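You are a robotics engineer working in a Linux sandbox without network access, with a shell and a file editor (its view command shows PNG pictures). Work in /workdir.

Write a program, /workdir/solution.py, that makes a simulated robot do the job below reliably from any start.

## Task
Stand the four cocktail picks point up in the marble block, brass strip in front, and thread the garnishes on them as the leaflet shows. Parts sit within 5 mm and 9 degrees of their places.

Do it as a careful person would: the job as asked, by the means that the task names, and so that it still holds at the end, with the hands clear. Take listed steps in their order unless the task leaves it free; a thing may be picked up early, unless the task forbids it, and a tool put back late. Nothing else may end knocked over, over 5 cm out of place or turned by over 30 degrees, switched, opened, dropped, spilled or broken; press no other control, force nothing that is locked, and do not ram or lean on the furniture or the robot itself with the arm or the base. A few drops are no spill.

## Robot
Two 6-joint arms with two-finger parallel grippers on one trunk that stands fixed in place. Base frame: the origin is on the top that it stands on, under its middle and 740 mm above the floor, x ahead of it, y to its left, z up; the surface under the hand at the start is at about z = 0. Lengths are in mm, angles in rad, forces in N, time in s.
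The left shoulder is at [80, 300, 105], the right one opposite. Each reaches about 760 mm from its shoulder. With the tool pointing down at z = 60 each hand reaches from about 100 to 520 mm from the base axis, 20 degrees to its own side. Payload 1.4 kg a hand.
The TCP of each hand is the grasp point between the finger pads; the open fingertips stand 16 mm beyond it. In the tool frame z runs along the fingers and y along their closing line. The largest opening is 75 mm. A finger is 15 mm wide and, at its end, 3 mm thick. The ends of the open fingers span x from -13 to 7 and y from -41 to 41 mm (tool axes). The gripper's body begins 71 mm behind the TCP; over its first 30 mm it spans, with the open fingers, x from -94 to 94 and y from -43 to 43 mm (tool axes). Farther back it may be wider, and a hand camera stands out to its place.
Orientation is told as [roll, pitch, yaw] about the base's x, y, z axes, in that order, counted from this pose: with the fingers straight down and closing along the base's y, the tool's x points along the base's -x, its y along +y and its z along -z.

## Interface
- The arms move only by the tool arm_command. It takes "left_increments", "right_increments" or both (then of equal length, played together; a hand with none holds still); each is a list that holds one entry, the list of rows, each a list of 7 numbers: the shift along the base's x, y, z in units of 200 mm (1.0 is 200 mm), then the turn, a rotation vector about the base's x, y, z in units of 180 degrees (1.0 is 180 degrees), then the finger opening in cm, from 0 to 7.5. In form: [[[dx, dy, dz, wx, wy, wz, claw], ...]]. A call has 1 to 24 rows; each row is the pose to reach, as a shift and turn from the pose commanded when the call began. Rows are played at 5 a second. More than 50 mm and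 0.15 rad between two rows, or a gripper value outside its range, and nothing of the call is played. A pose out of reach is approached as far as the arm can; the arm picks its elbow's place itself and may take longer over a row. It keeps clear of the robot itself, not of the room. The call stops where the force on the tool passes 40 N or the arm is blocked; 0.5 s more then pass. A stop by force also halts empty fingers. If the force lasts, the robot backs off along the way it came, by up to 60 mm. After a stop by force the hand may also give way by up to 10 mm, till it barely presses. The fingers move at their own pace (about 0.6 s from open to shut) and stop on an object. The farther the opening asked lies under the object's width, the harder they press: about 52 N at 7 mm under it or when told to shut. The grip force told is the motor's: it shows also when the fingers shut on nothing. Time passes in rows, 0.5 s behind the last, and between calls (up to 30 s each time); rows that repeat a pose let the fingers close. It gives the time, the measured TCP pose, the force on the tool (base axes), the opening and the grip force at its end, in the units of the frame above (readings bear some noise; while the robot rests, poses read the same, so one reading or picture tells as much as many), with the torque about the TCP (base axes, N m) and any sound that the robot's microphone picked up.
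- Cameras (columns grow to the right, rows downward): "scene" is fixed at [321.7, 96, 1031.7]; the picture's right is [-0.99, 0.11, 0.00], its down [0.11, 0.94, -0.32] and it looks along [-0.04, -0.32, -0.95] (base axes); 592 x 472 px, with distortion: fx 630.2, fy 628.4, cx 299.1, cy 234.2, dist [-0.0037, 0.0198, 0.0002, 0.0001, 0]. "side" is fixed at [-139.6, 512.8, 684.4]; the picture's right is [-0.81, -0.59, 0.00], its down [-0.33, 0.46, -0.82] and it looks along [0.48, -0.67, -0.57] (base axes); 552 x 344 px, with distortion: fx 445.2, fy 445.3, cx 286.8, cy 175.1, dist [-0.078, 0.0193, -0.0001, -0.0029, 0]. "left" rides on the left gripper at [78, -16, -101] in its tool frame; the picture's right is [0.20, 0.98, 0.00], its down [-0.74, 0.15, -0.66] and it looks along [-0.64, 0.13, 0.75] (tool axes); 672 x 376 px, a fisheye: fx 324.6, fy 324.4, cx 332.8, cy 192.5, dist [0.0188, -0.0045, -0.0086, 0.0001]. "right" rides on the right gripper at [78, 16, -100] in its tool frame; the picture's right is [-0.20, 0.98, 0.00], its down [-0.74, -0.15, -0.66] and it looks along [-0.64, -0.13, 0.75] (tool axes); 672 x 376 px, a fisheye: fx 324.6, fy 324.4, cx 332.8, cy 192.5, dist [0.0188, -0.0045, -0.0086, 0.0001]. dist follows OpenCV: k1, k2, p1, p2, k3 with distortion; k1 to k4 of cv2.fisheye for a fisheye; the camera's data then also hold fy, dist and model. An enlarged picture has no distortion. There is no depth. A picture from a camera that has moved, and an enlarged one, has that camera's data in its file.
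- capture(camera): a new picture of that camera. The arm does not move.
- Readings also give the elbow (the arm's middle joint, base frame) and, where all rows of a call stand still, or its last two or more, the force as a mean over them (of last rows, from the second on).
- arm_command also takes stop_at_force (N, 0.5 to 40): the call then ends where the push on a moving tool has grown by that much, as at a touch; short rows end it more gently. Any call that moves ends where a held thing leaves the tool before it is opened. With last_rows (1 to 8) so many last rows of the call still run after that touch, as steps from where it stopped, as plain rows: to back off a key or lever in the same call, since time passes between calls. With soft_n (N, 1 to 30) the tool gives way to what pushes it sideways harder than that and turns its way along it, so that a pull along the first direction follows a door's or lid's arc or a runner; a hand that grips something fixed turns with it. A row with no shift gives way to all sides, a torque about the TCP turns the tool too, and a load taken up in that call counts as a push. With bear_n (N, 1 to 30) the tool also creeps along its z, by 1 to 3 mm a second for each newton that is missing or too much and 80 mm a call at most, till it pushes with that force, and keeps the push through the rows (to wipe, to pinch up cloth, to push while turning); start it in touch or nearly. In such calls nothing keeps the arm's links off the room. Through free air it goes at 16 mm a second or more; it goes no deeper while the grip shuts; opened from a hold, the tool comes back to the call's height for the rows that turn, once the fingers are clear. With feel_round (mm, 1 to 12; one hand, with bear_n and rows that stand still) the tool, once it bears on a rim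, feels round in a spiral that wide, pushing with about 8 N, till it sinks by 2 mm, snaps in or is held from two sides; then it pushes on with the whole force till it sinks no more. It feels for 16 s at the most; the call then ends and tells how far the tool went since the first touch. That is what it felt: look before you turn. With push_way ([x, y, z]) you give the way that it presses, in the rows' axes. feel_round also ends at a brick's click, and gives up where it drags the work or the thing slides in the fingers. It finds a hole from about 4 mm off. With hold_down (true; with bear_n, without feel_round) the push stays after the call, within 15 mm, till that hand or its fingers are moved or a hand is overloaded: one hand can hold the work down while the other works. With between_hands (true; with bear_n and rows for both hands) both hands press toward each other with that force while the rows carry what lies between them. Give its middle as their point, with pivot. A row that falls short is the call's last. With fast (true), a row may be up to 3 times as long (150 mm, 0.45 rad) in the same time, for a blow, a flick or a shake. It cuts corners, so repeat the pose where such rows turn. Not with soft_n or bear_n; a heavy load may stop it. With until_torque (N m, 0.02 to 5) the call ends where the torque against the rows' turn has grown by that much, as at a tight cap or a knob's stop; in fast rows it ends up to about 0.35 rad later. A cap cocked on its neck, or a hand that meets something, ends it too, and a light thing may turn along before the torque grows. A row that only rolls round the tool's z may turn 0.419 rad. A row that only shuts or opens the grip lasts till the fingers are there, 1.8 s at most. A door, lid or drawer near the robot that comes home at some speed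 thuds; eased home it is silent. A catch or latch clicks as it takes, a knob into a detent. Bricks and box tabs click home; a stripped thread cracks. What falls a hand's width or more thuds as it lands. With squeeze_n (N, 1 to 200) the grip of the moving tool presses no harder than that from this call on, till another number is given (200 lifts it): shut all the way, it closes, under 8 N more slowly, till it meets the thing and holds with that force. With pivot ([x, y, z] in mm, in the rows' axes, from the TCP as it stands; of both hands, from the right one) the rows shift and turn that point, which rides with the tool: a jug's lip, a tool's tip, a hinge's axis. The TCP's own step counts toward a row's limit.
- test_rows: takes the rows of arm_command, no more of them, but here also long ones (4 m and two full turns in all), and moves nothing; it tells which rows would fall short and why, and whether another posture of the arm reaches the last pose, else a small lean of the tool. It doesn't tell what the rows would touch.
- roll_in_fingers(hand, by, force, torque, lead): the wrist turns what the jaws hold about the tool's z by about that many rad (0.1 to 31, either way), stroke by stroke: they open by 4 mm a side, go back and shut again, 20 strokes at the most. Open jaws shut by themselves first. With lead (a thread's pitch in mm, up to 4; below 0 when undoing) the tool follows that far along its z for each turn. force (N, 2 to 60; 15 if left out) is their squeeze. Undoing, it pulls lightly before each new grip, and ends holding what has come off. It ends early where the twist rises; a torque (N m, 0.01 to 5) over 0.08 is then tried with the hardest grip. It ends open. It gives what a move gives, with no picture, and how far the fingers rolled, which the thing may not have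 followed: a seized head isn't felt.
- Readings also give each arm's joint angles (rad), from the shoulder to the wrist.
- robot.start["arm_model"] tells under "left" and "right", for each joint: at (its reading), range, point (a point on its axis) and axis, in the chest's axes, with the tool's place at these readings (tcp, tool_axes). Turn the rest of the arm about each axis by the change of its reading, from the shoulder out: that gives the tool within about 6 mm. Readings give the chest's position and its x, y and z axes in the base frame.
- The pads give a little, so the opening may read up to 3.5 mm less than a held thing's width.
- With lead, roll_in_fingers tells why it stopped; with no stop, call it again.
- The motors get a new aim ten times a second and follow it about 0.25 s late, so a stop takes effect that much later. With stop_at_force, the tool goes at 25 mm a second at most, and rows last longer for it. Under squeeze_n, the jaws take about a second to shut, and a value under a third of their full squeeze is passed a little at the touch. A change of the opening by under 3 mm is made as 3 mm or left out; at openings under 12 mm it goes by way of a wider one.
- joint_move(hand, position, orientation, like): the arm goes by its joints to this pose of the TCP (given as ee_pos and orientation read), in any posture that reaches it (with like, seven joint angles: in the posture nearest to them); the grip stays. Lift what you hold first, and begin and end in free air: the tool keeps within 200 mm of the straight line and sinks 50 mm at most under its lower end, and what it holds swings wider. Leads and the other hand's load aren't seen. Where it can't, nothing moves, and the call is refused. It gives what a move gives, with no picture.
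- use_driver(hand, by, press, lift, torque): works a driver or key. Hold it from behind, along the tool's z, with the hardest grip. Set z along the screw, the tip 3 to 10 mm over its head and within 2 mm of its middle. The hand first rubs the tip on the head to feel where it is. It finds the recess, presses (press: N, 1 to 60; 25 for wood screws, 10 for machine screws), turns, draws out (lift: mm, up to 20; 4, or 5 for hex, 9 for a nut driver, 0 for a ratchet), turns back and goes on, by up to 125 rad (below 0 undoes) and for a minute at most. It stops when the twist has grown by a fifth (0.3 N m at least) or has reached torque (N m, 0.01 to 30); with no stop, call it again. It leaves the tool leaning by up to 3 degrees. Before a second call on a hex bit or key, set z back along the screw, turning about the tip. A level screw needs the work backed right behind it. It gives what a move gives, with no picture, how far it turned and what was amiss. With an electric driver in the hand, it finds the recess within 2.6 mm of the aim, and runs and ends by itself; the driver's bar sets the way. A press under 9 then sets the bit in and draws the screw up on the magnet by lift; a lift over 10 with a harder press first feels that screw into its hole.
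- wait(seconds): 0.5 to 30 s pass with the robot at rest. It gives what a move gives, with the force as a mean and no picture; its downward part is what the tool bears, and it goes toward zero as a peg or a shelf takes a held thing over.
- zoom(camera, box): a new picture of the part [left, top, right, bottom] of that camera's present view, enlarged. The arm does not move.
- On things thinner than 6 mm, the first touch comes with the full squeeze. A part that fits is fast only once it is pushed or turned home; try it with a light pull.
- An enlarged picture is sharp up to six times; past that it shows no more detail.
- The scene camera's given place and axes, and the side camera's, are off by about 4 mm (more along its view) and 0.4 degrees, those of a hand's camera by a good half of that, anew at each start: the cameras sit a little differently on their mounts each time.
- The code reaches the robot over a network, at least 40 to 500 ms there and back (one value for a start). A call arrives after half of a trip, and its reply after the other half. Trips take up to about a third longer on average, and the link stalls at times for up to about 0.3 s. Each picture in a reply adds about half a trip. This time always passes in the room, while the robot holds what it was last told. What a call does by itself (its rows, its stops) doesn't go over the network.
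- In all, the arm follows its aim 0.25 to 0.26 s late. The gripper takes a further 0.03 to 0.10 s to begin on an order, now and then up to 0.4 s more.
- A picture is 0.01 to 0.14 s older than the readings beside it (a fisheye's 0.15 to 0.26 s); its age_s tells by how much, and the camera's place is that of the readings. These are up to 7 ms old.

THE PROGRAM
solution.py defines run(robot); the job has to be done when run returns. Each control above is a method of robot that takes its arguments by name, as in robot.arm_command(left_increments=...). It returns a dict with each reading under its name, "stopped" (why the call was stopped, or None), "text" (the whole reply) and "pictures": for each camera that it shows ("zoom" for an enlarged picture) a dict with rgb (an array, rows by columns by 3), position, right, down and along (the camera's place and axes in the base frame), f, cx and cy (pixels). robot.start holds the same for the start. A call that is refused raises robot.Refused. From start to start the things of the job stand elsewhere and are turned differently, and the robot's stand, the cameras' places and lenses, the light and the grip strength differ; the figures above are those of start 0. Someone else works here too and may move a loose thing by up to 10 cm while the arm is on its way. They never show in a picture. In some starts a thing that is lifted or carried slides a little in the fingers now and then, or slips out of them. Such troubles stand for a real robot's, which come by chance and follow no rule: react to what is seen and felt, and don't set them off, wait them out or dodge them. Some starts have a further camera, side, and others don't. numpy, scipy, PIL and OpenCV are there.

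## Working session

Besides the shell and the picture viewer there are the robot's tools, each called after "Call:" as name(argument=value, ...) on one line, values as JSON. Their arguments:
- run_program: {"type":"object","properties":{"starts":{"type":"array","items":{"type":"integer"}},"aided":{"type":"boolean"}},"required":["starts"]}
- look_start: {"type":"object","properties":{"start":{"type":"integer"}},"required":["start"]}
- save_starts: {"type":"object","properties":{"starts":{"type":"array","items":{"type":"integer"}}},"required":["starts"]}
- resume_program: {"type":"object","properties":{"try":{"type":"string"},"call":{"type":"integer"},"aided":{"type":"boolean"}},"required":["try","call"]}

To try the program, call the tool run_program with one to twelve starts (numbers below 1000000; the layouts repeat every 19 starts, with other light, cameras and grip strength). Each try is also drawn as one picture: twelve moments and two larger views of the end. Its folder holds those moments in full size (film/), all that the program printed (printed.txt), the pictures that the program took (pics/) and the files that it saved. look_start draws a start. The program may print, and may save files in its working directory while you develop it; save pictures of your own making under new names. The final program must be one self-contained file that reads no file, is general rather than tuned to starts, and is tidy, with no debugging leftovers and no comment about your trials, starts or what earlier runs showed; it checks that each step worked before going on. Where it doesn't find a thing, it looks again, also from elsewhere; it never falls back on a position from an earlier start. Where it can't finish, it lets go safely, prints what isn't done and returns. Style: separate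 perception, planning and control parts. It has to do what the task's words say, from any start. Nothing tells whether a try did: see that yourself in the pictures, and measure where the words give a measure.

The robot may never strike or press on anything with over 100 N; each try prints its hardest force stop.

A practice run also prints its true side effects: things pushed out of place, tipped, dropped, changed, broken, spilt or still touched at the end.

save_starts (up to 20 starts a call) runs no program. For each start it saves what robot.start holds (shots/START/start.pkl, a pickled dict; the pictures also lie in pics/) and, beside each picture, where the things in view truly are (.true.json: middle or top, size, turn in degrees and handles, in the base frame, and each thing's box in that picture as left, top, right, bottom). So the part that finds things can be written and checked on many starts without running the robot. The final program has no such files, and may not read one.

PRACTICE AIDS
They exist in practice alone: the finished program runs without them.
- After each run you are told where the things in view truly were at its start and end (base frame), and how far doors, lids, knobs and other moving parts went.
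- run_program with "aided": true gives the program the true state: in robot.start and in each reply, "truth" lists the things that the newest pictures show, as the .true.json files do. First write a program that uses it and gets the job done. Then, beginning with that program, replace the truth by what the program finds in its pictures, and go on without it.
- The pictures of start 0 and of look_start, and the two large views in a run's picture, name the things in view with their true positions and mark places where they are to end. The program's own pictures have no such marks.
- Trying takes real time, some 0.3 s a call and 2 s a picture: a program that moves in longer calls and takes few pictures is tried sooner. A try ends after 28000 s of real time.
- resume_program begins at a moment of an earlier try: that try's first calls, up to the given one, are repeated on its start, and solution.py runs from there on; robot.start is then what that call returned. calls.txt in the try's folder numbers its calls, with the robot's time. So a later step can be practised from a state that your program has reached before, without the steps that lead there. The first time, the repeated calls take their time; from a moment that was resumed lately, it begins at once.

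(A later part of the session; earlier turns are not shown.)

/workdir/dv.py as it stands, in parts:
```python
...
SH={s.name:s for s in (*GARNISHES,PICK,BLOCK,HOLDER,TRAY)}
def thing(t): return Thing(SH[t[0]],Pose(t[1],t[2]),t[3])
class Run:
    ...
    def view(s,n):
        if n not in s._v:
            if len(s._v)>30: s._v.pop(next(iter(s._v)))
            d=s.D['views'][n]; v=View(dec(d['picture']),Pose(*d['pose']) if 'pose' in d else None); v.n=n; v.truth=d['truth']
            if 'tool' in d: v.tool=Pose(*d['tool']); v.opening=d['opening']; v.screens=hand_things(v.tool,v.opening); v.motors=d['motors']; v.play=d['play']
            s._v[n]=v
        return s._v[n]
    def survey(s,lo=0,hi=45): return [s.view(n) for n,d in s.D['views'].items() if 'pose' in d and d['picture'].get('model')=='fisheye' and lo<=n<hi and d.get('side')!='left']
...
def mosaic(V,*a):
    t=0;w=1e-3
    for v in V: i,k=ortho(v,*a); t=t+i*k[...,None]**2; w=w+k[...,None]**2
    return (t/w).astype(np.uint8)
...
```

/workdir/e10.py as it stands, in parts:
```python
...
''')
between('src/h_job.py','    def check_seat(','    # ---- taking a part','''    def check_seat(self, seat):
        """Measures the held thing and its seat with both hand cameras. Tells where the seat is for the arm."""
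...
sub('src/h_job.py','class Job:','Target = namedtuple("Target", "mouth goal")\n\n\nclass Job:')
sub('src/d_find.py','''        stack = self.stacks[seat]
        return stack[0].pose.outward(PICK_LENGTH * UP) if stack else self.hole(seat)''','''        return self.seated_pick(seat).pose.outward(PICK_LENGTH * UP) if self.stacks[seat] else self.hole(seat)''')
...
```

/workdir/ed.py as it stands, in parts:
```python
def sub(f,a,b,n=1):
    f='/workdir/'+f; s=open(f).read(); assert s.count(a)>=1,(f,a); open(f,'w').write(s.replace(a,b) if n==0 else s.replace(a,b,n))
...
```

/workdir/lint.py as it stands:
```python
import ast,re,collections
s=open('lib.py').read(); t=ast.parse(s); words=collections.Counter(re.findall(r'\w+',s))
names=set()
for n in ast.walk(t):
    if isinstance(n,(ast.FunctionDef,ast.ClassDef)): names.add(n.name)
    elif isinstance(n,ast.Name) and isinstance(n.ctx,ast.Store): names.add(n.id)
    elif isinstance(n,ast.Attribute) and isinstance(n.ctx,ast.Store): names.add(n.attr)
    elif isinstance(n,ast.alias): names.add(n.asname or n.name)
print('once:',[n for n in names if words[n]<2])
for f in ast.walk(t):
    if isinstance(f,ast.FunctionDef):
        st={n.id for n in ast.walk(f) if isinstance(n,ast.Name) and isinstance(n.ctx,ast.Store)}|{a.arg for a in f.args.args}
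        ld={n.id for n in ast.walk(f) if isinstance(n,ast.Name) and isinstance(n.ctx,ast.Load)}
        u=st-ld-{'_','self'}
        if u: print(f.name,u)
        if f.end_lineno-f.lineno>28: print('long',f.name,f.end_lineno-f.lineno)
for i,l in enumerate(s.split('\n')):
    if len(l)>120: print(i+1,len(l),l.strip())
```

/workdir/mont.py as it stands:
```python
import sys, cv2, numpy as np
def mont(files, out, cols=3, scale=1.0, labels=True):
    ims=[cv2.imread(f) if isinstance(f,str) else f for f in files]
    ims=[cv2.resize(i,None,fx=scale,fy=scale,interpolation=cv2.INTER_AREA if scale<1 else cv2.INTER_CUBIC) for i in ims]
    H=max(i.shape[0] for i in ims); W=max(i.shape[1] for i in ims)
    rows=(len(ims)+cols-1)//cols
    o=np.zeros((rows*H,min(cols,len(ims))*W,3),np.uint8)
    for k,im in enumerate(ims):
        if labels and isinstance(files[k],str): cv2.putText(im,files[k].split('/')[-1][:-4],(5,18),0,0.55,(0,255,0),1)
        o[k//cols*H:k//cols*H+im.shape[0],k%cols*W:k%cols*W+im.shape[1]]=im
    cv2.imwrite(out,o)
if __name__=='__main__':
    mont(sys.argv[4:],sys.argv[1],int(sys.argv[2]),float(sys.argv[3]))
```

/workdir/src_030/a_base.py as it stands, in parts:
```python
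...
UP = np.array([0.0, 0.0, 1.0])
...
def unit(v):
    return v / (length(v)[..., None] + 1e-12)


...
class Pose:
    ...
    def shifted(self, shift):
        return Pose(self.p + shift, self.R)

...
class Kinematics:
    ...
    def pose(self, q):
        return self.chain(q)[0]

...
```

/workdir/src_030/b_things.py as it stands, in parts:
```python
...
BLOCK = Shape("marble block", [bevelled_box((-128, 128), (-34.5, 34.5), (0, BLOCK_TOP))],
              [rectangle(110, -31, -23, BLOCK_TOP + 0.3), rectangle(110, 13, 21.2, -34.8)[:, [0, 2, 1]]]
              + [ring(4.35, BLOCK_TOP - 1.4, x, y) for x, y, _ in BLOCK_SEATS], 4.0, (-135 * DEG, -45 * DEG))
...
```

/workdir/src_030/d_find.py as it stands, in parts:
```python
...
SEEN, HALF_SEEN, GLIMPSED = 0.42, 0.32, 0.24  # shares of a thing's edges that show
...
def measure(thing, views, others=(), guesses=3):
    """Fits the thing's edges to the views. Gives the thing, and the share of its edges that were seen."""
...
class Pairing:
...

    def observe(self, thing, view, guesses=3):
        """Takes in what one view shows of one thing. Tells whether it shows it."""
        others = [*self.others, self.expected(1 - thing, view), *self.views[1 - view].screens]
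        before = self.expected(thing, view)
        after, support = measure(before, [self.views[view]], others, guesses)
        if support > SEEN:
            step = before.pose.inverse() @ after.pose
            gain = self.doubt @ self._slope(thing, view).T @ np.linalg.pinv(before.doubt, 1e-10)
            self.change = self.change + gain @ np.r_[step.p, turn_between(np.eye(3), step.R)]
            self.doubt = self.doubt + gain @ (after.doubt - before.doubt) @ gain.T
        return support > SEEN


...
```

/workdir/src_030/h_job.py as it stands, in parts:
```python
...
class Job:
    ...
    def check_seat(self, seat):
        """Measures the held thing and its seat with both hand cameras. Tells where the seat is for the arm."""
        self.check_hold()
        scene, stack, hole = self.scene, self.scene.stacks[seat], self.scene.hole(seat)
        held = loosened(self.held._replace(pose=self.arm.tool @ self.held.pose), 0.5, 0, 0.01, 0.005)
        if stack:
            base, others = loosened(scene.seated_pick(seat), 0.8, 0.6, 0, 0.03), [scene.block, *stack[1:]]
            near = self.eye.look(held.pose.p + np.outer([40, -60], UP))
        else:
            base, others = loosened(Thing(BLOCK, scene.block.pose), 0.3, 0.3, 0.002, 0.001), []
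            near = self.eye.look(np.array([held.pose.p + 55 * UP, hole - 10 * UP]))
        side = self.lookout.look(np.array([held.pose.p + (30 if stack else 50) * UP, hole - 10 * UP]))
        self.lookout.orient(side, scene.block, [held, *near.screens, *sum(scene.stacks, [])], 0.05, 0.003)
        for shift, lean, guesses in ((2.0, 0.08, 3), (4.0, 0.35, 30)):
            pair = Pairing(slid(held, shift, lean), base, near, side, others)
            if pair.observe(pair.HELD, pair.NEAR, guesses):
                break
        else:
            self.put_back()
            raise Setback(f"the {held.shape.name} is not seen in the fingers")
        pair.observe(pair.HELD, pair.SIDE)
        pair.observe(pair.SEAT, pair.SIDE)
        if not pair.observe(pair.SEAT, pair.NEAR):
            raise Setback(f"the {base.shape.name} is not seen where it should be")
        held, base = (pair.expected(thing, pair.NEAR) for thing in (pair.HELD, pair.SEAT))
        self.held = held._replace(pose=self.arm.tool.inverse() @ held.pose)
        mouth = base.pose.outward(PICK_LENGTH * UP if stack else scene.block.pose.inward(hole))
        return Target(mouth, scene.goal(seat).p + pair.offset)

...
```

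```bash
cd /workdir && cp -r src src_030 && cat nt.sh && sed -n 1,200p runs/030_start1130/notes.txt | cut -c1-170 | grep -v "fit find" | head -120
```

```text
#!/bin/bash
# nt.sh run from to : compact notes
awk -v a=$2 -v b=$3 '$1+0>=a && $1+0<=b' runs/$1/notes.txt | grep -v -e 'fit orient' -e 'fit find' -e 'fit check' | grep -Ev "${4:-@@@}" | sed 's/  */ /g; s/\[ /[/g; s/ \]/]/g; s/ True//; s/ None//; s/np.float64//' | cut -c1-130
1  glide 1 True [ 394.9 -296.6  148.7] err [ 1.5 -0.3 -2.2] F [0.7, 0.9, -1.1] op 75.0
2  travel 1 None [ 390.  -299.9  148.5] err [-1.8 -0.5 -2. ] F [0.1, 0.0, -0.6] op 27.2
4  travel 1 None [ 385.  -252.2  158.6] err [ 0.2 -0.4 -0.7] F [-2.3, -0.5, -2.0] op 15.3
6  travel 1 None [ 305.9 -244.6  223.9] err [-3.4 -2.2 -1.7] F [2.5, 0.2, 1.8] op 15.3
8  travel 1 None [ 289.9 -231.1  150. ] err [ 1.  -0.4 -1.6] F [0.9, 0.2, 0.8] op 15.3
10  travel 1 None [ 227.9 -284.1  173.5] err [-0.1  0.  -0.5] F [1.2, -0.6, 0.5] op 15.3
13  travel 2 None [ 261.8 -225.7  225.8] err [0.1 0.8 0.2] F [1.5, -1.3, -1.3] op 15.3
15  travel 1 None [ 349.9 -223.6  148.5] err [-1.6 -2.   0.3] F [-2.5, -0.3, -2.1] op 15.3
17  travel 1 None [ 359.6 -159.1  148.5] err [-1.8  1.2 -0.2] F [2.9, 0.1, 1.3] op 15.3
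19  travel 1 None [ 289.7 -192.   263.9] err [-0.9 -0.2  2.3] F [0.9, -0.1, -0.2] op 15.3
21  travel 1 None [ 333.  -174.3  148.5] err [-0.7 -1.  -0.6] F [0.4, -0.9, 1.0] op 15.3
23  travel 1 None [ 224.2 -203.5  148.5] err [-1.2 -2.3  2.3] F [0.7, 2.7, 1.8] op 15.3
25  travel 1 None [ 187.6 -209.6  148.9] err [ 0.4  0.2 -0.7] F [-0.9, -0.4, -2.3] op 15.3
27  travel 1 None [ 232.1 -134.   184.1] err [ 0.6  0.9 -1.8] F [-1.6, -1.9, -2.2] op 15.3
29  travel 1 None [180.2 -69.9 198.6] err [-0.7  0.3 -1.7] F [-0.7, -2.2, -2.9] op 15.3
31  travel 1 None [ 151.  -134.5  148.9] err [-1.7  0.1  0.6] F [1.3, 2.2, 2.5] op 15.3
33  travel 1 None [235.1 -51.8 224.4] err [ 0.7 -0.5 -0.4] F [-2.4, -0.8, -1.9] op 15.3
35  travel 1 None [321.9 -81.2 148.5] err [ 0.2 -2.7  2.3] F [-0.3, -0.5, 2.0] op 15.3
37  travel 1 None [ 374.6 -185.4  149.2] err [-2.9 -1.4 -1.3] F [2.1, 2.2, 1.2] op 15.3
38   fit check pick 0.51 [ 269.8 -353.9    5. ] d [0.2 0.2 0.9] lean [ 0.6 -0. ]
38   fit check pick 0.50 [ 311.9 -338.1    4.2] d [0.1 0.2 0.2] lean [ 0.8 -0.3]
38   fit check pick 0.48 [ 354.  -322.6    3.8] d [-0.  -0.  -0.2] lean [ 0.6 -0.3]
38   fit check pick 0.45 [ 395.9 -307.9    4.3] d [-0.7 -0.9  0.3] lean [4.9 4.7]
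38   fit check tray 0.40 [201.9 -80.   -0.5] d [1.1 0.9 0.5] lean [0.5 0.3]
38 == SURVEY [0, 0, 0, 0] ['pic', 'pic', 'pic', 'pic', 'ora', 'ora', 'lim', 'che', 'che', 'che', 'che', 'oli', 'oli', 'pin', 'can', 'pea']
39  glide 1 True [399.  295.  228.6] err [0.  0.3 2.3] F [1.5, 1.8, 1.4] op 75.0
40  travel 1 None [227.6 200.8 229.2] err [ 1.1 -0.7  0.2] F [1.6, 1.3, 0.2] op 75.0
42   fit orient marble block 0.67 [400.8 -52.9   0. ] d [0.7 0.  0.4] lean [-0.  0.]
42 == TAKE pick [ 395.9 -307.9    4.3] tilt 22 heading 15
44  glide 1 True [ 362.3 -192.   149. ] err [-1.4  0.6 -1.6] F [-2.6, -1.0, -3.0] op 22.3
45  travel 1 None [ 396.9 -302.9   99.1] err [-1.8 -1.2  0.4] F [-0.9, 0.8, 1.7] op 22.3
46   fit remeasu pick 0.77 [ 396.2 -307.4    4.2] d [ 0.4  0.5 -0.1] lean [4.3 5.2]
47  glide 1 True [ 397.2 -302.4   59. ] err [-1.5 -1.9  0.2] F [0.1, -0.8, 1.7] op 22.3
48   fit remeasu pick 0.73 [ 396.4 -307.4    4.3] d [ 0.2 -0.1  0.1] lean [4.4 5.2]
50  settle 2 True [ 397.5 -302.4   54.1] err [-0.5 -0.8  0.2] F [0.9, -1.0, 1.0] op 22.3
52  fingers (0,) {} -> 2.2 27.7
53  glide 1 True [ 396.6 -307.9   32.4] err [-2.2  0.6 -1.4] F [0.0, -0.7, -2.8] op 2.2
53 == PUT pick heading 16
54  glide 1 True [ 394.3 -307.9  145.2] err [-1.9  0.8 -1.8] F [-2.6, -0.8, -3.6] op 2.2
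55  travel 1 None [418.3  38.4  63.6] err [-3.4 -0.5 -5.1] F [5.7, 7.4, 2.8] op 2.2
57   fit orient marble block 0.75 [402.2 -52.5   0.6] d [2.2 0.1 1. ] lean [-0.2  0.1]
57   fit observe pick 0.64 [415.3  37.4  58.3] d [ 0.2  0.4 -0.2] lean [1.1 0.4]
57   fit observe pick 0.57 [414.5  37.3  57.5] d [-0.8  0.1 -0.8] lean [1.4 0.4]
57   fit observe marble block 0.75 [400.2 -53.2  -0.4] d [0. 0. 0.] lean [0. 0.]
57   fit observe marble block 0.73 [401.1 -53.1   0.4] d [ 0.2 -0.1  0. ] lean [-0.  0.]
57  SEAT offset [ 0.9 -0.2  0.7] miss [-4.1  0.1 23.8] held [-2.1  0.4  9.5] -26.9
58  glide 1 True [419.3  38.5  46.4] err [-3.1  0.5 -4.9] F [6.7, 7.5, 2.8] op 2.2
61  settle 3 True [419.3  38.5  34.4] err [0.3 0.3 5.3] F [1.9, 1.7, 1.1] op 2.4
63   fit orient marble block 0.72 [400.5 -53.   -0.3] d [0.4 0.1 0.1] lean [-0.  0.]
63   fit observe pick 0.63 [419.7  38.9  39.6] d [ 0.2  0.  -0.1] lean [0.  0.3]
63   fit observe pick 0.36 [418.9  38.4  39.4] d [-0.9 -0.2 -0.2] lean [0.2 0.3]
63   fit observe marble block 0.72 [400.1 -53.2  -0.4] d [0. 0. 0.] lean [0. 0.]
63   fit observe marble block 0.73 [401.2 -53.7  -0.3] d [ 0.9 -0.8  0.1] lean [-0.  0.]
63  SEAT offset [ 0.9 -0.8  0.1] miss [0.6 0.9 5.9] held [-2.   0.4  9.5] -26.6
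64  settle 1 True [419.4  37.9  33.7] err [0.3 0.6 5.8] F [0.0, 0.3, -0.9] op 2.4
65  dip 1 None 23.715532674987394 err [-1.2 -0.3 -1.1] F [-3.5, -2.9, 0.7] op 2.4
67   fit orient marble block 0.74 [400.3 -53.1  -0.3] d [0.2 0.  0.1] lean [-0.  0.]
67   fit observe pick 0.65 [419.2  37.3  32.4] d [ 0.9 -0.2 -0.2] lean [0.1 1. ]
67   fit observe pick 0.28 [420.4  37.1  32.5] d [ 1.  -0.5  0.1] lean [-2.1  1.2]
67   fit observe marble block 0.74 [400.1 -53.2  -0.4] d [0. 0. 0.] lean [0. 0.]
67   fit observe marble block 0.79 [400.3 -54.4   0.2] d [-0.2 -1.2  0.5] lean [-0.  0.]
67  SEAT offset [-0.2 -1.2  0.5] miss [ 0.7 -0.  -1.8] held [-2.   0.4  9.7] -25.9
67 == PUT pick heading 16
68  glide 1 True [424.3  42.1 146.2] err [-1.3 -0.7 -4.8] F [-0.7, -1.7, -1.8] op 2.4
69  travel 1 None [418.3  38.4  63.6] err [-3.8  0.3 -5.9] F [2.7, 3.4, 1.1] op 2.4
71   fit orient marble block 0.74 [400.5 -53.   -0.3] d [0.4 0.1 0.1] lean [-0.  0.]
71   fit observe pick 0.61 [413.9  37.4  57.9] d [-0.7  0.1  0.2] lean [1.5 0.1]
71   fit observe pick 0.60 [412.9  36.7  57.6] d [-1.2 -0.4 -0.3] lean [1.9 0.1]
71   fit observe marble block 0.74 [400.1 -53.2  -0.4] d [0. 0. 0.] lean [-0.  0.]
71   fit observe marble block 0.71 [401.4 -53.1  -0.1] d [ 0.4 -0.7 -0.1] lean [-0.  0.]
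71  SEAT offset [ 1.2 -0.3  0.2] miss [-6.1  0.7 24.3] held [-2.2  0.4  9.5] -27.0
72  glide 1 True [419.6  38.4  45.9] err [-3.1 -0.  -4.3] F [3.4, 4.3, 1.4] op 2.4
78  settle 6 True [419.6  38.4  33.9] err [0.9 0.2 4.9] F [-0.1, 0.7, 0.6] op 2.4
80   fit orient marble block 0.74 [400.4 -53.1  -0.3] d [0.3 0.1 0. ] lean [-0.  0.]
80   fit observe pick 0.62 [420.6  38.9  38.7] d [ 0.3 -0.  -0.1] lean [-0.1  0.1]
80   fit observe pick 0.33 [419.6  38.3  38.7] d [-1.2 -0.3 -0. ] lean [0.2 0.1]
80   fit observe marble block 0.73 [400.1 -53.2  -0.4] d [ 0.  0. -0.] lean [0. 0.]
80   fit observe marble block 0.74 [400.9 -52.9  -0. ] d [0.8 0.1 0.3] lean [-0.  0.]
80  SEAT offset [0.8 0.1 0.3] miss [ 1.6 -0.1  4.7] held [-2.   0.4  9.5] -26.6
89  settle 9 True [419.1  38.6  34. ] err [ 0.1 -0.   1.4] F [1.2, 1.1, -0.2] op 2.4
90  dip 1 None 23.95187018334194 err [-0.6 -0.5 -8.7] F [-2.9, -2.6, -0.3] op 2.4
92   fit orient marble block 0.75 [400.5 -52.9  -0.3] d [0.5 0.1 0. ] lean [-0. -0.]
92   fit observe pick 0.67 [419.6  38.2  25.1] d [ 1.  -0.1 -0.2] lean [0.1 0.7]
92   fit observe pick 0.19 [413.5  35.8  24. ] d [-6.5 -0.7 -1.1] lean [2.3 0.5]
92   fit observe marble block 0.75 [400.1 -53.2  -0.4] d [-0. -0.  0.] lean [-0.  0.]
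92   fit observe marble block 0.74 [400.4 -53.5  -0.7] d [ 0.2 -0.4 -0.4] lean [-0.  0.]
92  SEAT offset [ 0.2 -0.4 -0.4] miss [ 1.  -0.1 -8.2] held [-2.   0.4  9.7] -25.6
93  glide 1 True [418.6  38.   12.8] err [ 0.9  0.1 -2.5] F [3.3, 3.4, 1.0] op 2.4
95  fingers (22,) {} -> 22.4 0.0
96   fit remeasu pick 0.74 [418.3  38.3   8.3] d [ 0.  -0.1 -0.4] lean [ 0.2 -0.2]
96 == TAKE pick [ 354.  -322.6    3.8] tilt 25 heading 7
97  glide 1 True [416.8  37.9 148.8] err [-1.  -0.4  3. ] F [-3.9, -4.4, -4.1] op 22.4
99  travel 1 None [ 353.3 -322.8  120.8] err [-1.4  0.8  0.4] F [2.5, 0.0, 1.3] op 22.5
100   fit remeasu pick 0.81 [ 354.8 -322.1    3.9] d [0.8 0.5 0.1] lean [ 0.7 -0.1]
101  glide 1 True [ 354.1 -322.2   80.9] err [-1.2  0.1  0.6] F [-0.4, 0.7, 1.1] op 22.5
102   fit remeasu pick 0.83 [ 354.7 -322.1    3.7] d [-0.   0.  -0.3] lean [ 0.6 -0.1]
103  settle 1 True [ 354.1 -322.2   75.7] err [-0.1 -0.3  0.2] F [-0.6, 0.8, 1.4] op 22.5
105  fingers (0,) {} -> 2.2 31.9
106  glide 1 True [ 354.8 -322.4   31.7] err [-1.9  0.7 -0.6] F [-0.1, 0.8, -2.2] op 2.2
106 == PUT pick heading 1
107  glide 1 True [ 352.8 -322.   145.1] err [-1.3  0.2 -1.7] F [-1.7, 0.7, -2.7] op 2.2
108  travel 1 None [411.5 -23.3  63.6] err [-1.8 -2.1 -3.8] F [3.6, 3.5, 1.9] op 2.2
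110   fit orient marble block 0.83 [400.5 -52.7  -0.6] d [ 0.4  0.4 -0.2] lean [-0. -0.]
110   fit observe pick 0.67 [410.4 -25.1  59.8] d [0.7 0.3 0. ] lean [0.2 0.2]
110   fit observe pick 0.74 [409.1 -25.4  59.1] d [-1.4 -0.3 -0.7] lean [0.8 0.2]
110   fit observe marble block 0.80 [400.1 -53.2  -0.4] d [ 0.  0. -0.] lean [0. 0.]
110   fit observe marble block 0.60 [401.9 -54.3   0.5] d [ 0.6 -1.5  0.3] lean [-0. -0.]
110  SEAT offset [ 1.7 -1.2  0.8] miss [-3.8 -0.5 26.2] held [ 8.6  0.5 27.7] -26.2
111  glide 1 True [413.3 -24.4  46.5] err [-3.4 -0.4 -4.4] F [3.4, 3.9, 1.9] op 2.2
115  settle 4 True [413.3 -24.4  34.5] err [0.  0.2 5. ] F [-2.0, -2.5, -2.1] op 2.2
117   fit orient marble block 0.84 [400.1 -53.1  -0.5] d [ 0.   0.1 -0.1] lean [ 0. -0.]
117   fit observe pick 0.67 [413.9 -24.2  39. ] d [ 0.6 -0.  -0.5] lean [-0.5  0.6]
117   fit observe pick 0.66 [413.4 -24.5  39. ] d [-0.5 -0.3  0. ] lean [-0.3  0.6]
117   fit observe marble block 0.80 [400.1 -53.2  -0.4] d [ 0.  0. -0.] lean [0. 0.]
117   fit observe marble block 0.72 [400.3 -53.8   0.5] d [-0.2 -0.9  0.9] lean [-0. -0.]
117  SEAT offset [ 0.1 -0.6  0.8] miss [ 1.1 -0.3  5.8] held [ 9.1  0.8 26.6] -25.8
119  settle 2 True [411.7 -23.9  34.5] err [1.  0.4 6.3] F [1.9, 1.9, 1.3] op 2.2
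120  dip 1 None 24.4859307146806 err [-0.5 -0.3 -9. ] F [0.0, 0.5, 0.5] op 2.2
122   fit orient marble block 0.82 [400.3 -53.2  -0.3] d [0.1 0.  0.1] lean [-0.  0.]
122   fit observe pick 0.69 [412.4 -24.3  24.8] d [ 1.2 -0.1 -0.8] lean [-0.   1.7]
```

View /workdir/runs/030_start1130/film.png

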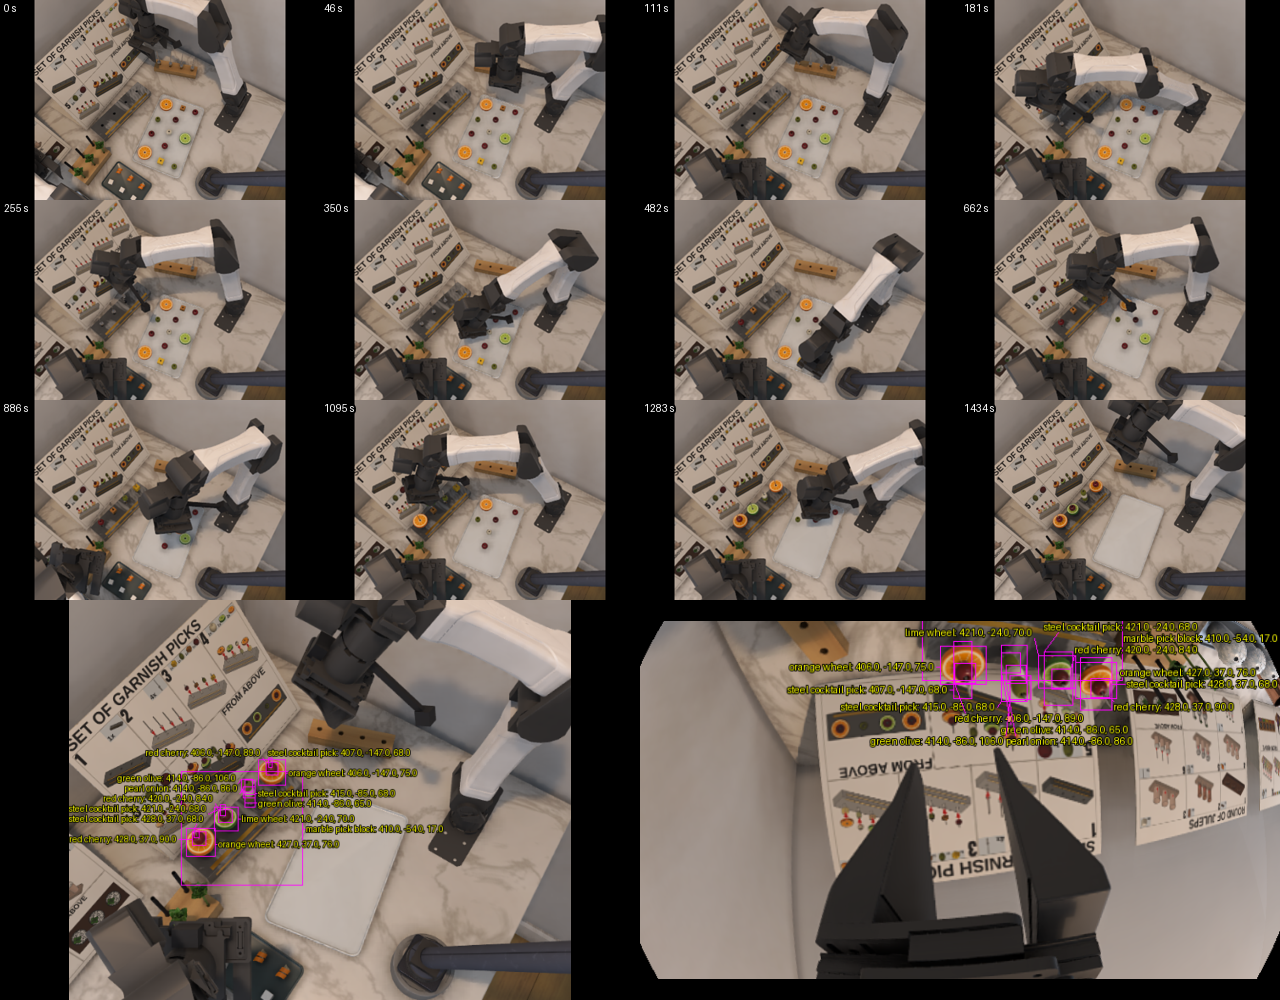

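```bash
cd /workdir && grep -n -B9 SETBACK runs/030_start1130/notes.txt | sed 's/  */ /g' | cut -c1-150; cat fits.py
```

```text
462-372 fit observe pick 0.50 [417.9 37.7 9.2] d [-0.4 0.7 0.3] lean [-0.1 0.4]
463-372 SEAT offset [-0.1 -0.4 0.5] miss [-0.9 -0.6 6. ] held [ 0.3 0.7 13.7] -34.1
464-373 settle 1 True [417.5 38.5 127.2] err [-0.2 0.1 6.5] F [4.1, 4.7, 3.0] op 47.2
465-374 dip 1 None 117.15645473113304 err [ 0.5 0.8 -11.2] F [-2.4, -3.8, -1.4] op 47.2
466-376 fit orient marble block 0.77 [400.1 -53.1 -0.5] d [-0. 0.1 -0.1] lean [ 0. -0.]
467-376 fit observe orange wheel 0.82 [417.9 39.3 116. ] d [-0.1 0. 0. ] lean [2.3 0.8]
468-376 fit observe orange wheel 0.77 [417.5 40. 116.2] d [-0.4 0.7 0.2] lean [2.3 0.9]
469-376 fit observe pick 0.41 [418.5 38.5 8.7] d [0.2 0.1 0.1] lean [-0. -0.2]
470-376 fit observe pick 0.40 [419. 36.9 8.2] d [ 0.4 -0.8 -0.3] lean [0.2 1.1]
471:376 SETBACK the pick is not seen where it should be
--
538-424 fit observe pick 0.53 [418.1 38.4 9.3] d [-0.6 1. 0.5] lean [-0.5 0.1]
539-424 SEAT offset [-0.6 0.1 1.2] miss [-0.2 0.3 4. ] held [ 0.2 0.6 13.9] -34.1
540-424 settle 0 True [417.1 38.7 127.3] err [-0.2 0.3 4. ] F [3.3, 3.2, 2.1] op 47.2
541-425 dip 1 None 117.31567129584128 err [ 0.2 0.7 -6.2] F [0.9, 0.7, 1.7] op 47.2
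542-427 fit orient marble block 0.77 [400.3 -53. -1.3] d [-0.2 0.1 -0.3] lean [ 0. -0.]
543-427 fit observe orange wheel 0.81 [417.1 39.3 121.2] d [-0.3 0. 0.1] lean [1.5 1.2]
544-427 fit observe orange wheel 0.80 [417.1 40.1 121.2] d [0. 0.7 0. ] lean [1.6 1.3]
545-427 fit observe pick 0.50 [418.9 38.4 8.2] d [0.1 0. 0.1] lean [-0.1 -0.6]
546-427 fit observe pick 0.40 [418.8 37.7 8.4] d [-0. -0. 0.3] lean [-1.3 0.8]
547:427 SETBACK the pick is not seen where it should be
--
651-495 fit observe pick 0.53 [418.2 37.4 9.7] d [-0.2 0.5 0.3] lean [-0.2 0.3]
652-495 SEAT offset [-0.6 -1. 1.6] miss [0. 0.4 5.6] held [ 0.2 0.6 13.9] -34.1
653-496 settle 1 True [417.8 37.9 127.7] err [-0.1 0.3 4.8] F [3.5, 3.0, 1.8] op 47.2
654-497 dip 1 None 117.6743302378856 err [ -1.6 -0.9 -11.8] F [-6.2, -6.4, -3.9] op 47.2
655-499 fit orient marble block 0.70 [400.2 -52.8 -1.2] d [-0.3 -0. -0.2] lean [ 0. -0.]
656-499 fit observe orange wheel 0.83 [416. 37. 116.] d [-0.3 0. 0.1] lean [2.4 1.8]
657-499 fit observe orange wheel 0.86 [416.4 38.6 115. ] d [ 0.4 1.5 -1. ] lean [2.4 1.8]
658-499 fit observe pick 0.50 [418.8 38.4 8. ] d [-0.4 -0.3 -0. ] lean [-0.3 -0.3]
659-499 fit observe pick 0.38 [418.5 37. 9.4] d [0. 0.2 0.5] lean [-0.9 0.7]
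660:499 SETBACK the pick is not seen where it should be
--
729-548 fit observe pick 0.52 [418.2 38.1 9.6] d [-0.5 0.7 0.5] lean [-0.3 0.2]
730-548 SEAT offset [-0.3 -0.5 1.2] miss [-0.4 0. 7.9] held [ 0.3 0.6 13.9] -34.2
731-548 settle 0 True [417.6 38.5 127.6] err [-0.4 0. 7.9] F [1.6, 1.4, 1.0] op 47.2
732-549 dip 1 None 117.56759767180358 err [ 0.8 1.4 -8.3] F [-1.1, 0.1, 0.0] op 47.2
733-551 fit orient marble block 0.79 [400.5 -52.9 -0.6] d [0.2 0. 0.1] lean [-0. 0.]
734-551 fit observe orange wheel 0.83 [418.2 39.9 119.4] d [-0.2 0. 0.1] lean [1.7 1.3]
735-551 fit observe orange wheel 0.80 [418.1 41. 119.2] d [-0. 1.1 -0.2] lean [1.7 1.4]
736-551 fit observe pick 0.50 [418.4 38.6 8.3] d [-0. -0. 0.] lean [0.3 0.1]
737-551 fit observe pick 0.42 [418.4 37.6 8.8] d [-0. 0.1 0.3] lean [-0.5 0.9]
738:551 SETBACK the pick is not seen where it should be
from dv import *
# usage: fits.py cols scale run:view,view ...
ims=[]
for a in sys.argv[3:]:
  name,ns=a.split(':'); r=Run(name)
  for n in map(int,ns.split(',')):
    n=min(r.D['views'],key=lambda k:abs(k-n)); v=r.view(n); im=None; best={}
    for k,o in r.fits:
        if k['views']==[n] and o['support']>best.get(o['after'][0],[-1])[0]+.05: best[o['after'][0]]=(o['support'],k,o)
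    for su,k,o in best.values(): im=draw(v,[thing(k['before'] if k['by']=='orient' else o['after'])],[thing(x) for x in k['others'] if x[0] in SH],flip=False,im=im)
    if im is None: im=draw(v,[],flip=False)
    if 'tool' in r.D['views'][n]: im=im[::-1,::-1].copy()
    cv2.putText(im,f'{name[4:]} {n} '+' '.join(f'{b[0]:.2f}' for b in best.values()),(5,25),0,0.8,(0,255,0),2); ims.append(im)
mont(ims,'v/a.png',int(sys.argv[1]),float(sys.argv[2]))
```

```bash
cd /workdir && python3 fits.py 3 0.6 030_start1130:371,375,376,426,498,550
```

```text
(no output)
```

View /workdir/v/a.png

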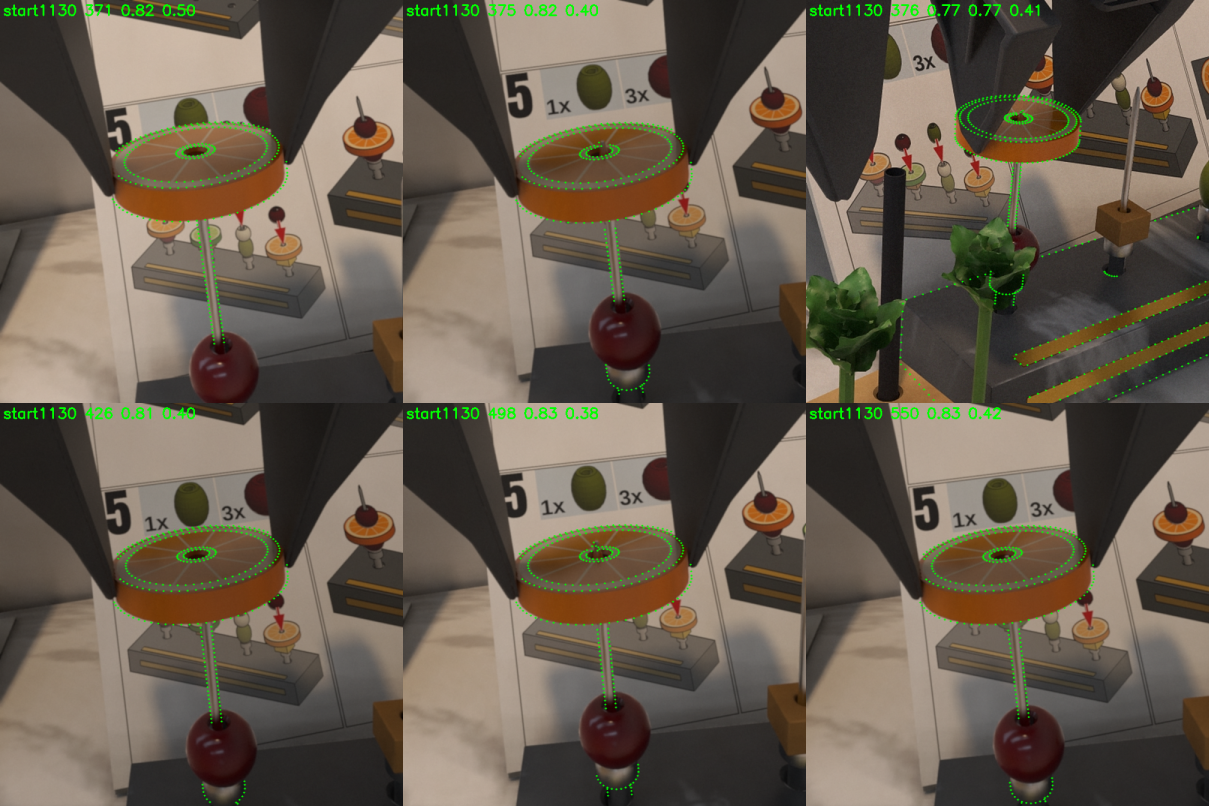

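```bash
cd /workdir && cat dv.py && cat > t66.py <<'E'
from dv import *
import glob,collections
real=collections.defaultdict(list); null=collections.defaultdict(list); low=[]
rng=np.random.default_rng(0)
for d in sorted(glob.glob('runs/030*')+glob.glob('runs/027*')):
    name=d[5:]; r=Run(name)
    for k,o in r.fits:
        if k['by'] not in('observe','remeasure'): continue
        n=k['views'][0]; side=r.D['views'][n].get('side'); b=thing(k['before'])
        seat = k['by']=='observe' and (b.shape is BLOCK or (b.shape.name=='pick' and b.pose.p[2]<14))
        key=(k['by'],b.shape.name,'seat' if seat else '',side)
        real[key].append(o['support'])
        if seat and side=='right' and b.shape.name=='pick':
            if o['support']<0.5: low.append((name,n,round(o['support'],2)))
            if rng.random()<0.3:
                v=r.view(n); oth=[thing(x) for x in k['others'] if x[0] in SH]
                sh=unit(np.cross(UP,b.pose.p-v.pose.p))*rng.choice([-1,1])*rng.uniform(17,24)
                null[key].append(measure(b._replace(pose=b.pose.shifted(sh)),[v],oth)[1])
for key in sorted(real):
    print(key,len(real[key]),np.percentile(real[key],[0,1,5,50]).round(2).tolist(), 'null', np.percentile(null[key],[50,90,95,99,100]).round(2).tolist() if null[key] else '')
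print(low)
E
python3 t66.py
```

```text
from lib import *
import pickle,time,sys,json
from mont import mont
np.set_printoptions(precision=2,suppress=True,linewidth=200)
def dec(p): return dict(p,rgb=cv2.imdecode(p['rgb'],1)[:,:,::-1].copy())
def rp(r): return Pose(r['right_ee_pos'],Rotation.from_euler('xyz',r['right_orientation']).as_matrix()@FINGERS_DOWN)
def truth(s): return json.load(open(f'/workdir/shots/{s%19}/pics/000_scene.true.json'))['things']
def draw(view,things,others=(),k=1,flip=True,col=(0,255,0),im=None):
    if im is None: im=cv2.resize(view.rgb[:,:,::-1],None,fx=k,fy=k,interpolation=cv2.INTER_CUBIC)
    for t in things:
        P,_=shown_edges(t.shape,t.pose,view,others)
        for u in view.project(t.pose.outward(P)): cv2.circle(im,tuple(np.round(((u+.5)*k-.5)*16).astype(int)),16,col,-1,cv2.LINE_AA,4)
    return im[::-1,::-1].copy() if flip else im
SH={s.name:s for s in (*GARNISHES,PICK,BLOCK,HOLDER,TRAY)}
def thing(t): return Thing(SH[t[0]],Pose(t[1],t[2]),t[3])
class Run:
    def __init__(s,name):
        s.name=name; D=pickle.load(open(f'/workdir/runs/{name}/log.pkl','rb')); s.D=D; s.log=D['log']; s.start=s.log[0][2]; s._v={}
        s.fits=[(k,r) for n,k,r in s.log if n=='measure']
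        s.K=Kinematics(s.start,'right'); s.C=Calibration(s.K,rp(s.start).inverse()@camera_pose(s.start['pictures']['right'])); s.C.errors=D['errors']; s.C.landmarks=D['landmarks']
    def view(s,n):
        if n not in s._v:
            if len(s._v)>30: s._v.pop(next(iter(s._v)))
            d=s.D['views'][n]; v=View(dec(d['picture']),Pose(*d['pose']) if 'pose' in d else None); v.n=n; v.truth=d['truth']
            if 'tool' in d: v.tool=Pose(*d['tool']); v.opening=d['opening']; v.screens=hand_things(v.tool,v.opening); v.motors=d['motors']; v.play=d['play']
            s._v[n]=v
        return s._v[n]
    def survey(s,lo=0,hi=45): return [s.view(n) for n,d in s.D['views'].items() if 'pose' in d and d['picture'].get('model')=='fisheye' and lo<=n<hi and d.get('side')!='left']
def ortho(v,o,ex,ey,nx,ny):
    g=np.asarray(o,float)+np.arange(nx)[None,:,None]*np.asarray(ex,float)+np.arange(ny)[:,None,None]*np.asarray(ey,float)
    return sample(v.rgb[:,:,::-1].copy(),v.project(g)), Survey.sharpness(v,g)
def mosaic(V,*a):
    t=0;w=1e-3
    for v in V: i,k=ortho(v,*a); t=t+i*k[...,None]**2; w=w+k[...,None]**2
    return (t/w).astype(np.uint8)
def old(run):
    L=pickle.load(open(f'/workdir/runs/{run}/log.pkl','rb')); st=L[0][2]; K=Kinematics(st,'right'); mount=rp(st).inverse()@camera_pose(st['pictures']['right'])
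    S=[]; play=np.zeros(6); qp=None
    for l in L:
        r=l[2]
        if 'right_ee_pos' in r:
            q0=np.array(r['right_joint angles'])[K.JOINTS]; q=K.solve(rp(r),q0)
            if qp is not None: play=np.clip(play+(q-qp)/Calibration.PLAY,-1,1)
            qp=q
        if 'right' in r['pictures']:
            p=dec(r['pictures']['right']); v=View(p); v.motors=K.solve(camera_pose(p)@mount.inverse(),q); v.play=play; v.opening=75; S.append(v)
    return S
def relocate(V,C):
    for v in V: v.tool=C.kinematics.pose(C.joints(v.motors,v.play)); v.pose=v.tool@C.mount; v.screens=hand_things(v.tool,v.opening)
def moves(r):
    K=r.K; aim=rp(r.start); rd=lambda rep:(np.array(rep['right_joint angles'])[K.JOINTS]+K.solve(rp(rep),np.array(rep['right_joint angles'])[K.JOINTS]))/2
    q=rd(r.start); qa=q; out=[]; n=-1
    for nm,k,rep in r.log:
        n+=nm!='measure'
        if nm!='arm_command': continue
        rows=np.array(k['right_increments'][0]); P=Pose(aim.p+rows[:,:3]*200,turn(rows[:,3:6]*np.pi)@aim.R); q1=rd(rep)
        A=K.solve(P,q1); out.append(dict(n=n,a0=qa,q0=q,A=A,a1=A[-1],q1=q1,F=rep['right_force'])); aim=Pose(P.p[-1],P.R[-1]); q,qa=q1,A[-1]
        if rep['stopped'] or 'out of reach' in rep['text']: aim=rp(rep); qa=q; out.pop()
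    return out
('observe', 'candied ginger', '', 'left') 66 [0.64, 0.66, 0.67, 0.82] null 
('observe', 'candied ginger', '', 'right') 66 [0.68, 0.71, 0.75, 0.81] null 
('observe', 'cherry', '', 'left') 267 [0.51, 0.57, 0.62, 0.76] null 
('observe', 'cherry', '', 'right') 267 [0.7, 0.71, 0.73, 0.79] null 
('observe', 'lime wheel', '', 'left') 62 [0.66, 0.66, 0.76, 0.84] null 
('observe', 'lime wheel', '', 'right') 62 [0.78, 0.78, 0.8, 0.85] null 
('observe', 'marble block', 'seat', 'left') 295 [0.65, 0.65, 0.66, 0.72] null 
('observe', 'marble block', 'seat', 'right') 295 [0.57, 0.58, 0.62, 0.74] null 
('observe', 'olive', '', 'left') 120 [0.63, 0.64, 0.71, 0.88] null 
('observe', 'olive', '', 'right') 120 [0.67, 0.69, 0.75, 0.81] null 
('observe', 'orange wheel', '', 'left') 141 [0.6, 0.62, 0.64, 0.77] null 
('observe', 'orange wheel', '', 'right') 141 [0.79, 0.8, 0.81, 0.86] null 
('observe', 'pearl onion', '', 'left') 60 [0.37, 0.5, 0.63, 0.79] null 
('observe', 'pearl onion', '', 'right') 60 [0.66, 0.66, 0.69, 0.75] null 
('observe', 'pick', '', 'left') 295 [0.19, 0.33, 0.45, 0.65] null 
('observe', 'pick', '', 'right') 295 [0.57, 0.61, 0.64, 0.71] null 
('observe', 'pick', 'seat', 'left') 784 [0.32, 0.37, 0.43, 0.64] null 
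('observe', 'pick', 'seat', 'right') 784 [0.38, 0.48, 0.58, 0.78] null [0.1, 0.35, 0.4, 0.45, 0.46]
('observe', 'pineapple cube', '', 'left') 68 [0.69, 0.69, 0.73, 0.82] null 
('observe', 'pineapple cube', '', 'right') 68 [0.64, 0.68, 0.72, 0.84] null 
('remeasure', 'candied ginger', '', 'right') 60 [0.78, 0.78, 0.8, 0.84] null 
('remeasure', 'cherry', '', 'right') 241 [0.07, 0.56, 0.78, 0.88] null 
('remeasure', 'lime wheel', '', 'right') 64 [0.06, 0.53, 0.82, 0.87] null 
('remeasure', 'olive', '', 'right') 120 [0.68, 0.7, 0.73, 0.82] null 
('remeasure', 'orange wheel', '', 'right') 120 [0.83, 0.85, 0.86, 0.89] null 
('remeasure', 'pearl onion', '', 'right') 60 [0.72, 0.73, 0.75, 0.83] null 
('remeasure', 'pick', '', 'right') 240 [0.6, 0.65, 0.7, 0.8] null 
('remeasure', 'pineapple cube', '', 'right') 62 [0.21, 0.23, 0.76, 0.86] null 
[('027_start1116', 322, np.float64(0.46)), ('027_start1117', 292, np.float64(0.48)), ('027_start1118', 348, np.float64(0.48)), ('027_start1118', 451, np.float64(0.5)), ('027_start1120', 397, np.float64(0.47)), ('027_start1120', 571, np.float64(0.49)), ('030_start1130', 371, np.float64(0.5)), ('030_start1130', 375, np.float64(0.4)), ('030_start1130', 426, np.float64(0.4)), ('030_start1130', 498, np.float64(0.38)), ('030_start1130', 550, np.float64(0.42)), ('030_start1130', 602, np.float64(0.44)), ('030_start1130', 718, np.float64(0.49)), ('030_start1130', 826, np.float64(0.49))]
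```

```bash
cd /workdir && grep -n -e "TAKE pine" -e "remeasu pine" -e SETBACK runs/030_start1133/notes.txt | sed 's/  */ /g'; python3 - <<'E'
from ed import *
sub('src/d_find.py','''    def observe(self, thing, view, guesses=3):
''','''    def observe(self, thing, view, guesses=3, least=SEEN):
''')
sub('src/d_find.py','''        if support > SEEN:
            step =''','''        if support > least:
            step =''')
sub('src/d_find.py','''gain.T
        return support > SEEN''','''gain.T
        return support > least''')
sub('src/h_job.py','pair.observe(pair.SEAT, pair.NEAR):','pair.observe(pair.SEAT, pair.NEAR, least=HALF_SEEN):')
E
python3 build.py log && python3 lint.py; diff -r src src_030; cat dips.py; cat t56.py
```

```text
334:257 == TAKE pineapple cube [237.1 -16.5 1.4] tilt 29 heading 97
337:262 fit remeasu pineapple cube 0.24 [236.8 -15.8 1.7] d [0.7 0.2 0.3] lean [-0. -0.]
338:262 SETBACK the pineapple cube is not seen where it should be
386:303 == TAKE pineapple cube [209.9 -82.1 1.4] tilt 29 heading 11
388:306 fit remeasu pineapple cube 0.91 [210.4 -80.7 1.5] d [0.7 1.2 0.1] lean [-0. -0.]
390:308 fit remeasu pineapple cube 0.86 [210.6 -81.3 2.1] d [ 0. -0.6 0.6] lean [ 0.1 -0.1]
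421:326 fit remeasu pineapple cube 0.85 [ 489.7 -206. 47.9] d [ 0.2 0.9 -1.5] lean [0.8 0.1]
once: ['__matmul__', 'run']
diff -r src/d_find.py src_030/d_find.py
143c143
<     def observe(self, thing, view, guesses=3, least=SEEN):
---
>     def observe(self, thing, view, guesses=3):
148c148
<         if support > least:
---
>         if support > SEEN:
153c153
<         return support > least
---
>         return support > SEEN
diff -r src/h_job.py src_030/h_job.py
143c143
<         if not pair.observe(pair.SEAT, pair.NEAR, least=HALF_SEEN):
---
>         if not pair.observe(pair.SEAT, pair.NEAR):
import re,sys,glob
import numpy as np
for d in sorted(sum((glob.glob(f'runs/{a}*') for a in sys.argv[1:]),[])):
    L=open(d+'/notes.txt').read().split('\n'); out=[]
    for i,l in enumerate(L):
        if '== PUT' in l: out.append('| '+l.split('PUT ')[1][:3]+l.split()[-1])
        if re.match(r'\d+  dip',l):
            e=[float(x) for x in re.search(r'err \[([^\]]*)',l)[1].split()]
            out.append('ok' if e[2]<-7 and abs(e[0])<1.5 else f'X{e}')
        if 'fingers (0,)' in l: out.append('{'+' '.join(l.split()[-2:])+'}')
    print(d[5:],' '.join(out))
import re,glob,sys
W={'cherry':22.7,'olive':20,'pearl onion':21,'orange wheel':50,'lime wheel':42,'candied ginger':18,'pineapple cube':20}
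for d in sorted(sum((glob.glob(f'runs/{a}*/notes.txt') for a in sys.argv[1:]),[])):
    out=[]
    for l in open(d):
        m=re.search(r'== TAKE ([a-z ]+) \[',l)
        if m: name=m.group(1)
        m=re.search(r'fingers \(0,\) {} -> (\S+) (\S+)',l)
        if m and name!='pick': out.append(f'{name[:2] if name[0]!="p" else name[:3]} {W[name]-float(m.group(1)):.1f}/{float(m.group(2)):.0f}')
    print(d[5:18],' '.join(out))
```

```bash
cd /workdir && cat > t67.py <<'E'
from dv import *
import glob
ims=[]
for d in sorted(glob.glob('runs/030*')+glob.glob('runs/027*')):
    r=Run(d[5:]); V=r.survey()
    M=r.D['landmarks']; M=M[(M[:,2]>50)&(M[:,0]>430)]
    best=None; rng=np.random.default_rng(0)
    blk=[thing(o['after']) for k,o in r.fits if o['after'][0]=='marble block' and o['support']>0.45][0]
    M=M[abs(M[:,1]-blk.pose.p[1])<260]
    for _ in range(500):
        a,b,c=M[rng.choice(len(M),3,replace=False)]; n=unit(np.cross(b-a,c-a)); k=abs((M-a)@n)<3
        if best is None or k.sum()>best.sum(): best=k
    c=M[best].mean(0); n=np.linalg.svd(M[best]-c)[2][2]; n*=-np.sign(n[0])
    ex=unit(np.cross(UP,n)); ex*=-np.sign(ex[1]); ey=np.cross(n,ex); ey*=-np.sign(ey[2])
    o=c+ex*((blk.pose.p[1]+300-c[1])/ex[1]); o=o+ey*((190-o[2])/ey[2])
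    V+= [r.view(n) for n,dd in r.D['views'].items() if dd.get('side')=='left' and n<45]
    im=mosaic(V,o,ex*1.3,ey*1.3,480,150)
    cv2.putText(im,d[-4:],(2,12),0,0.45,(0,255,0),1); ims.append(im)
mont(ims,'v/leaflets.png',3,1.0)
E
python3 t67.py
```

```text
(no output)
```

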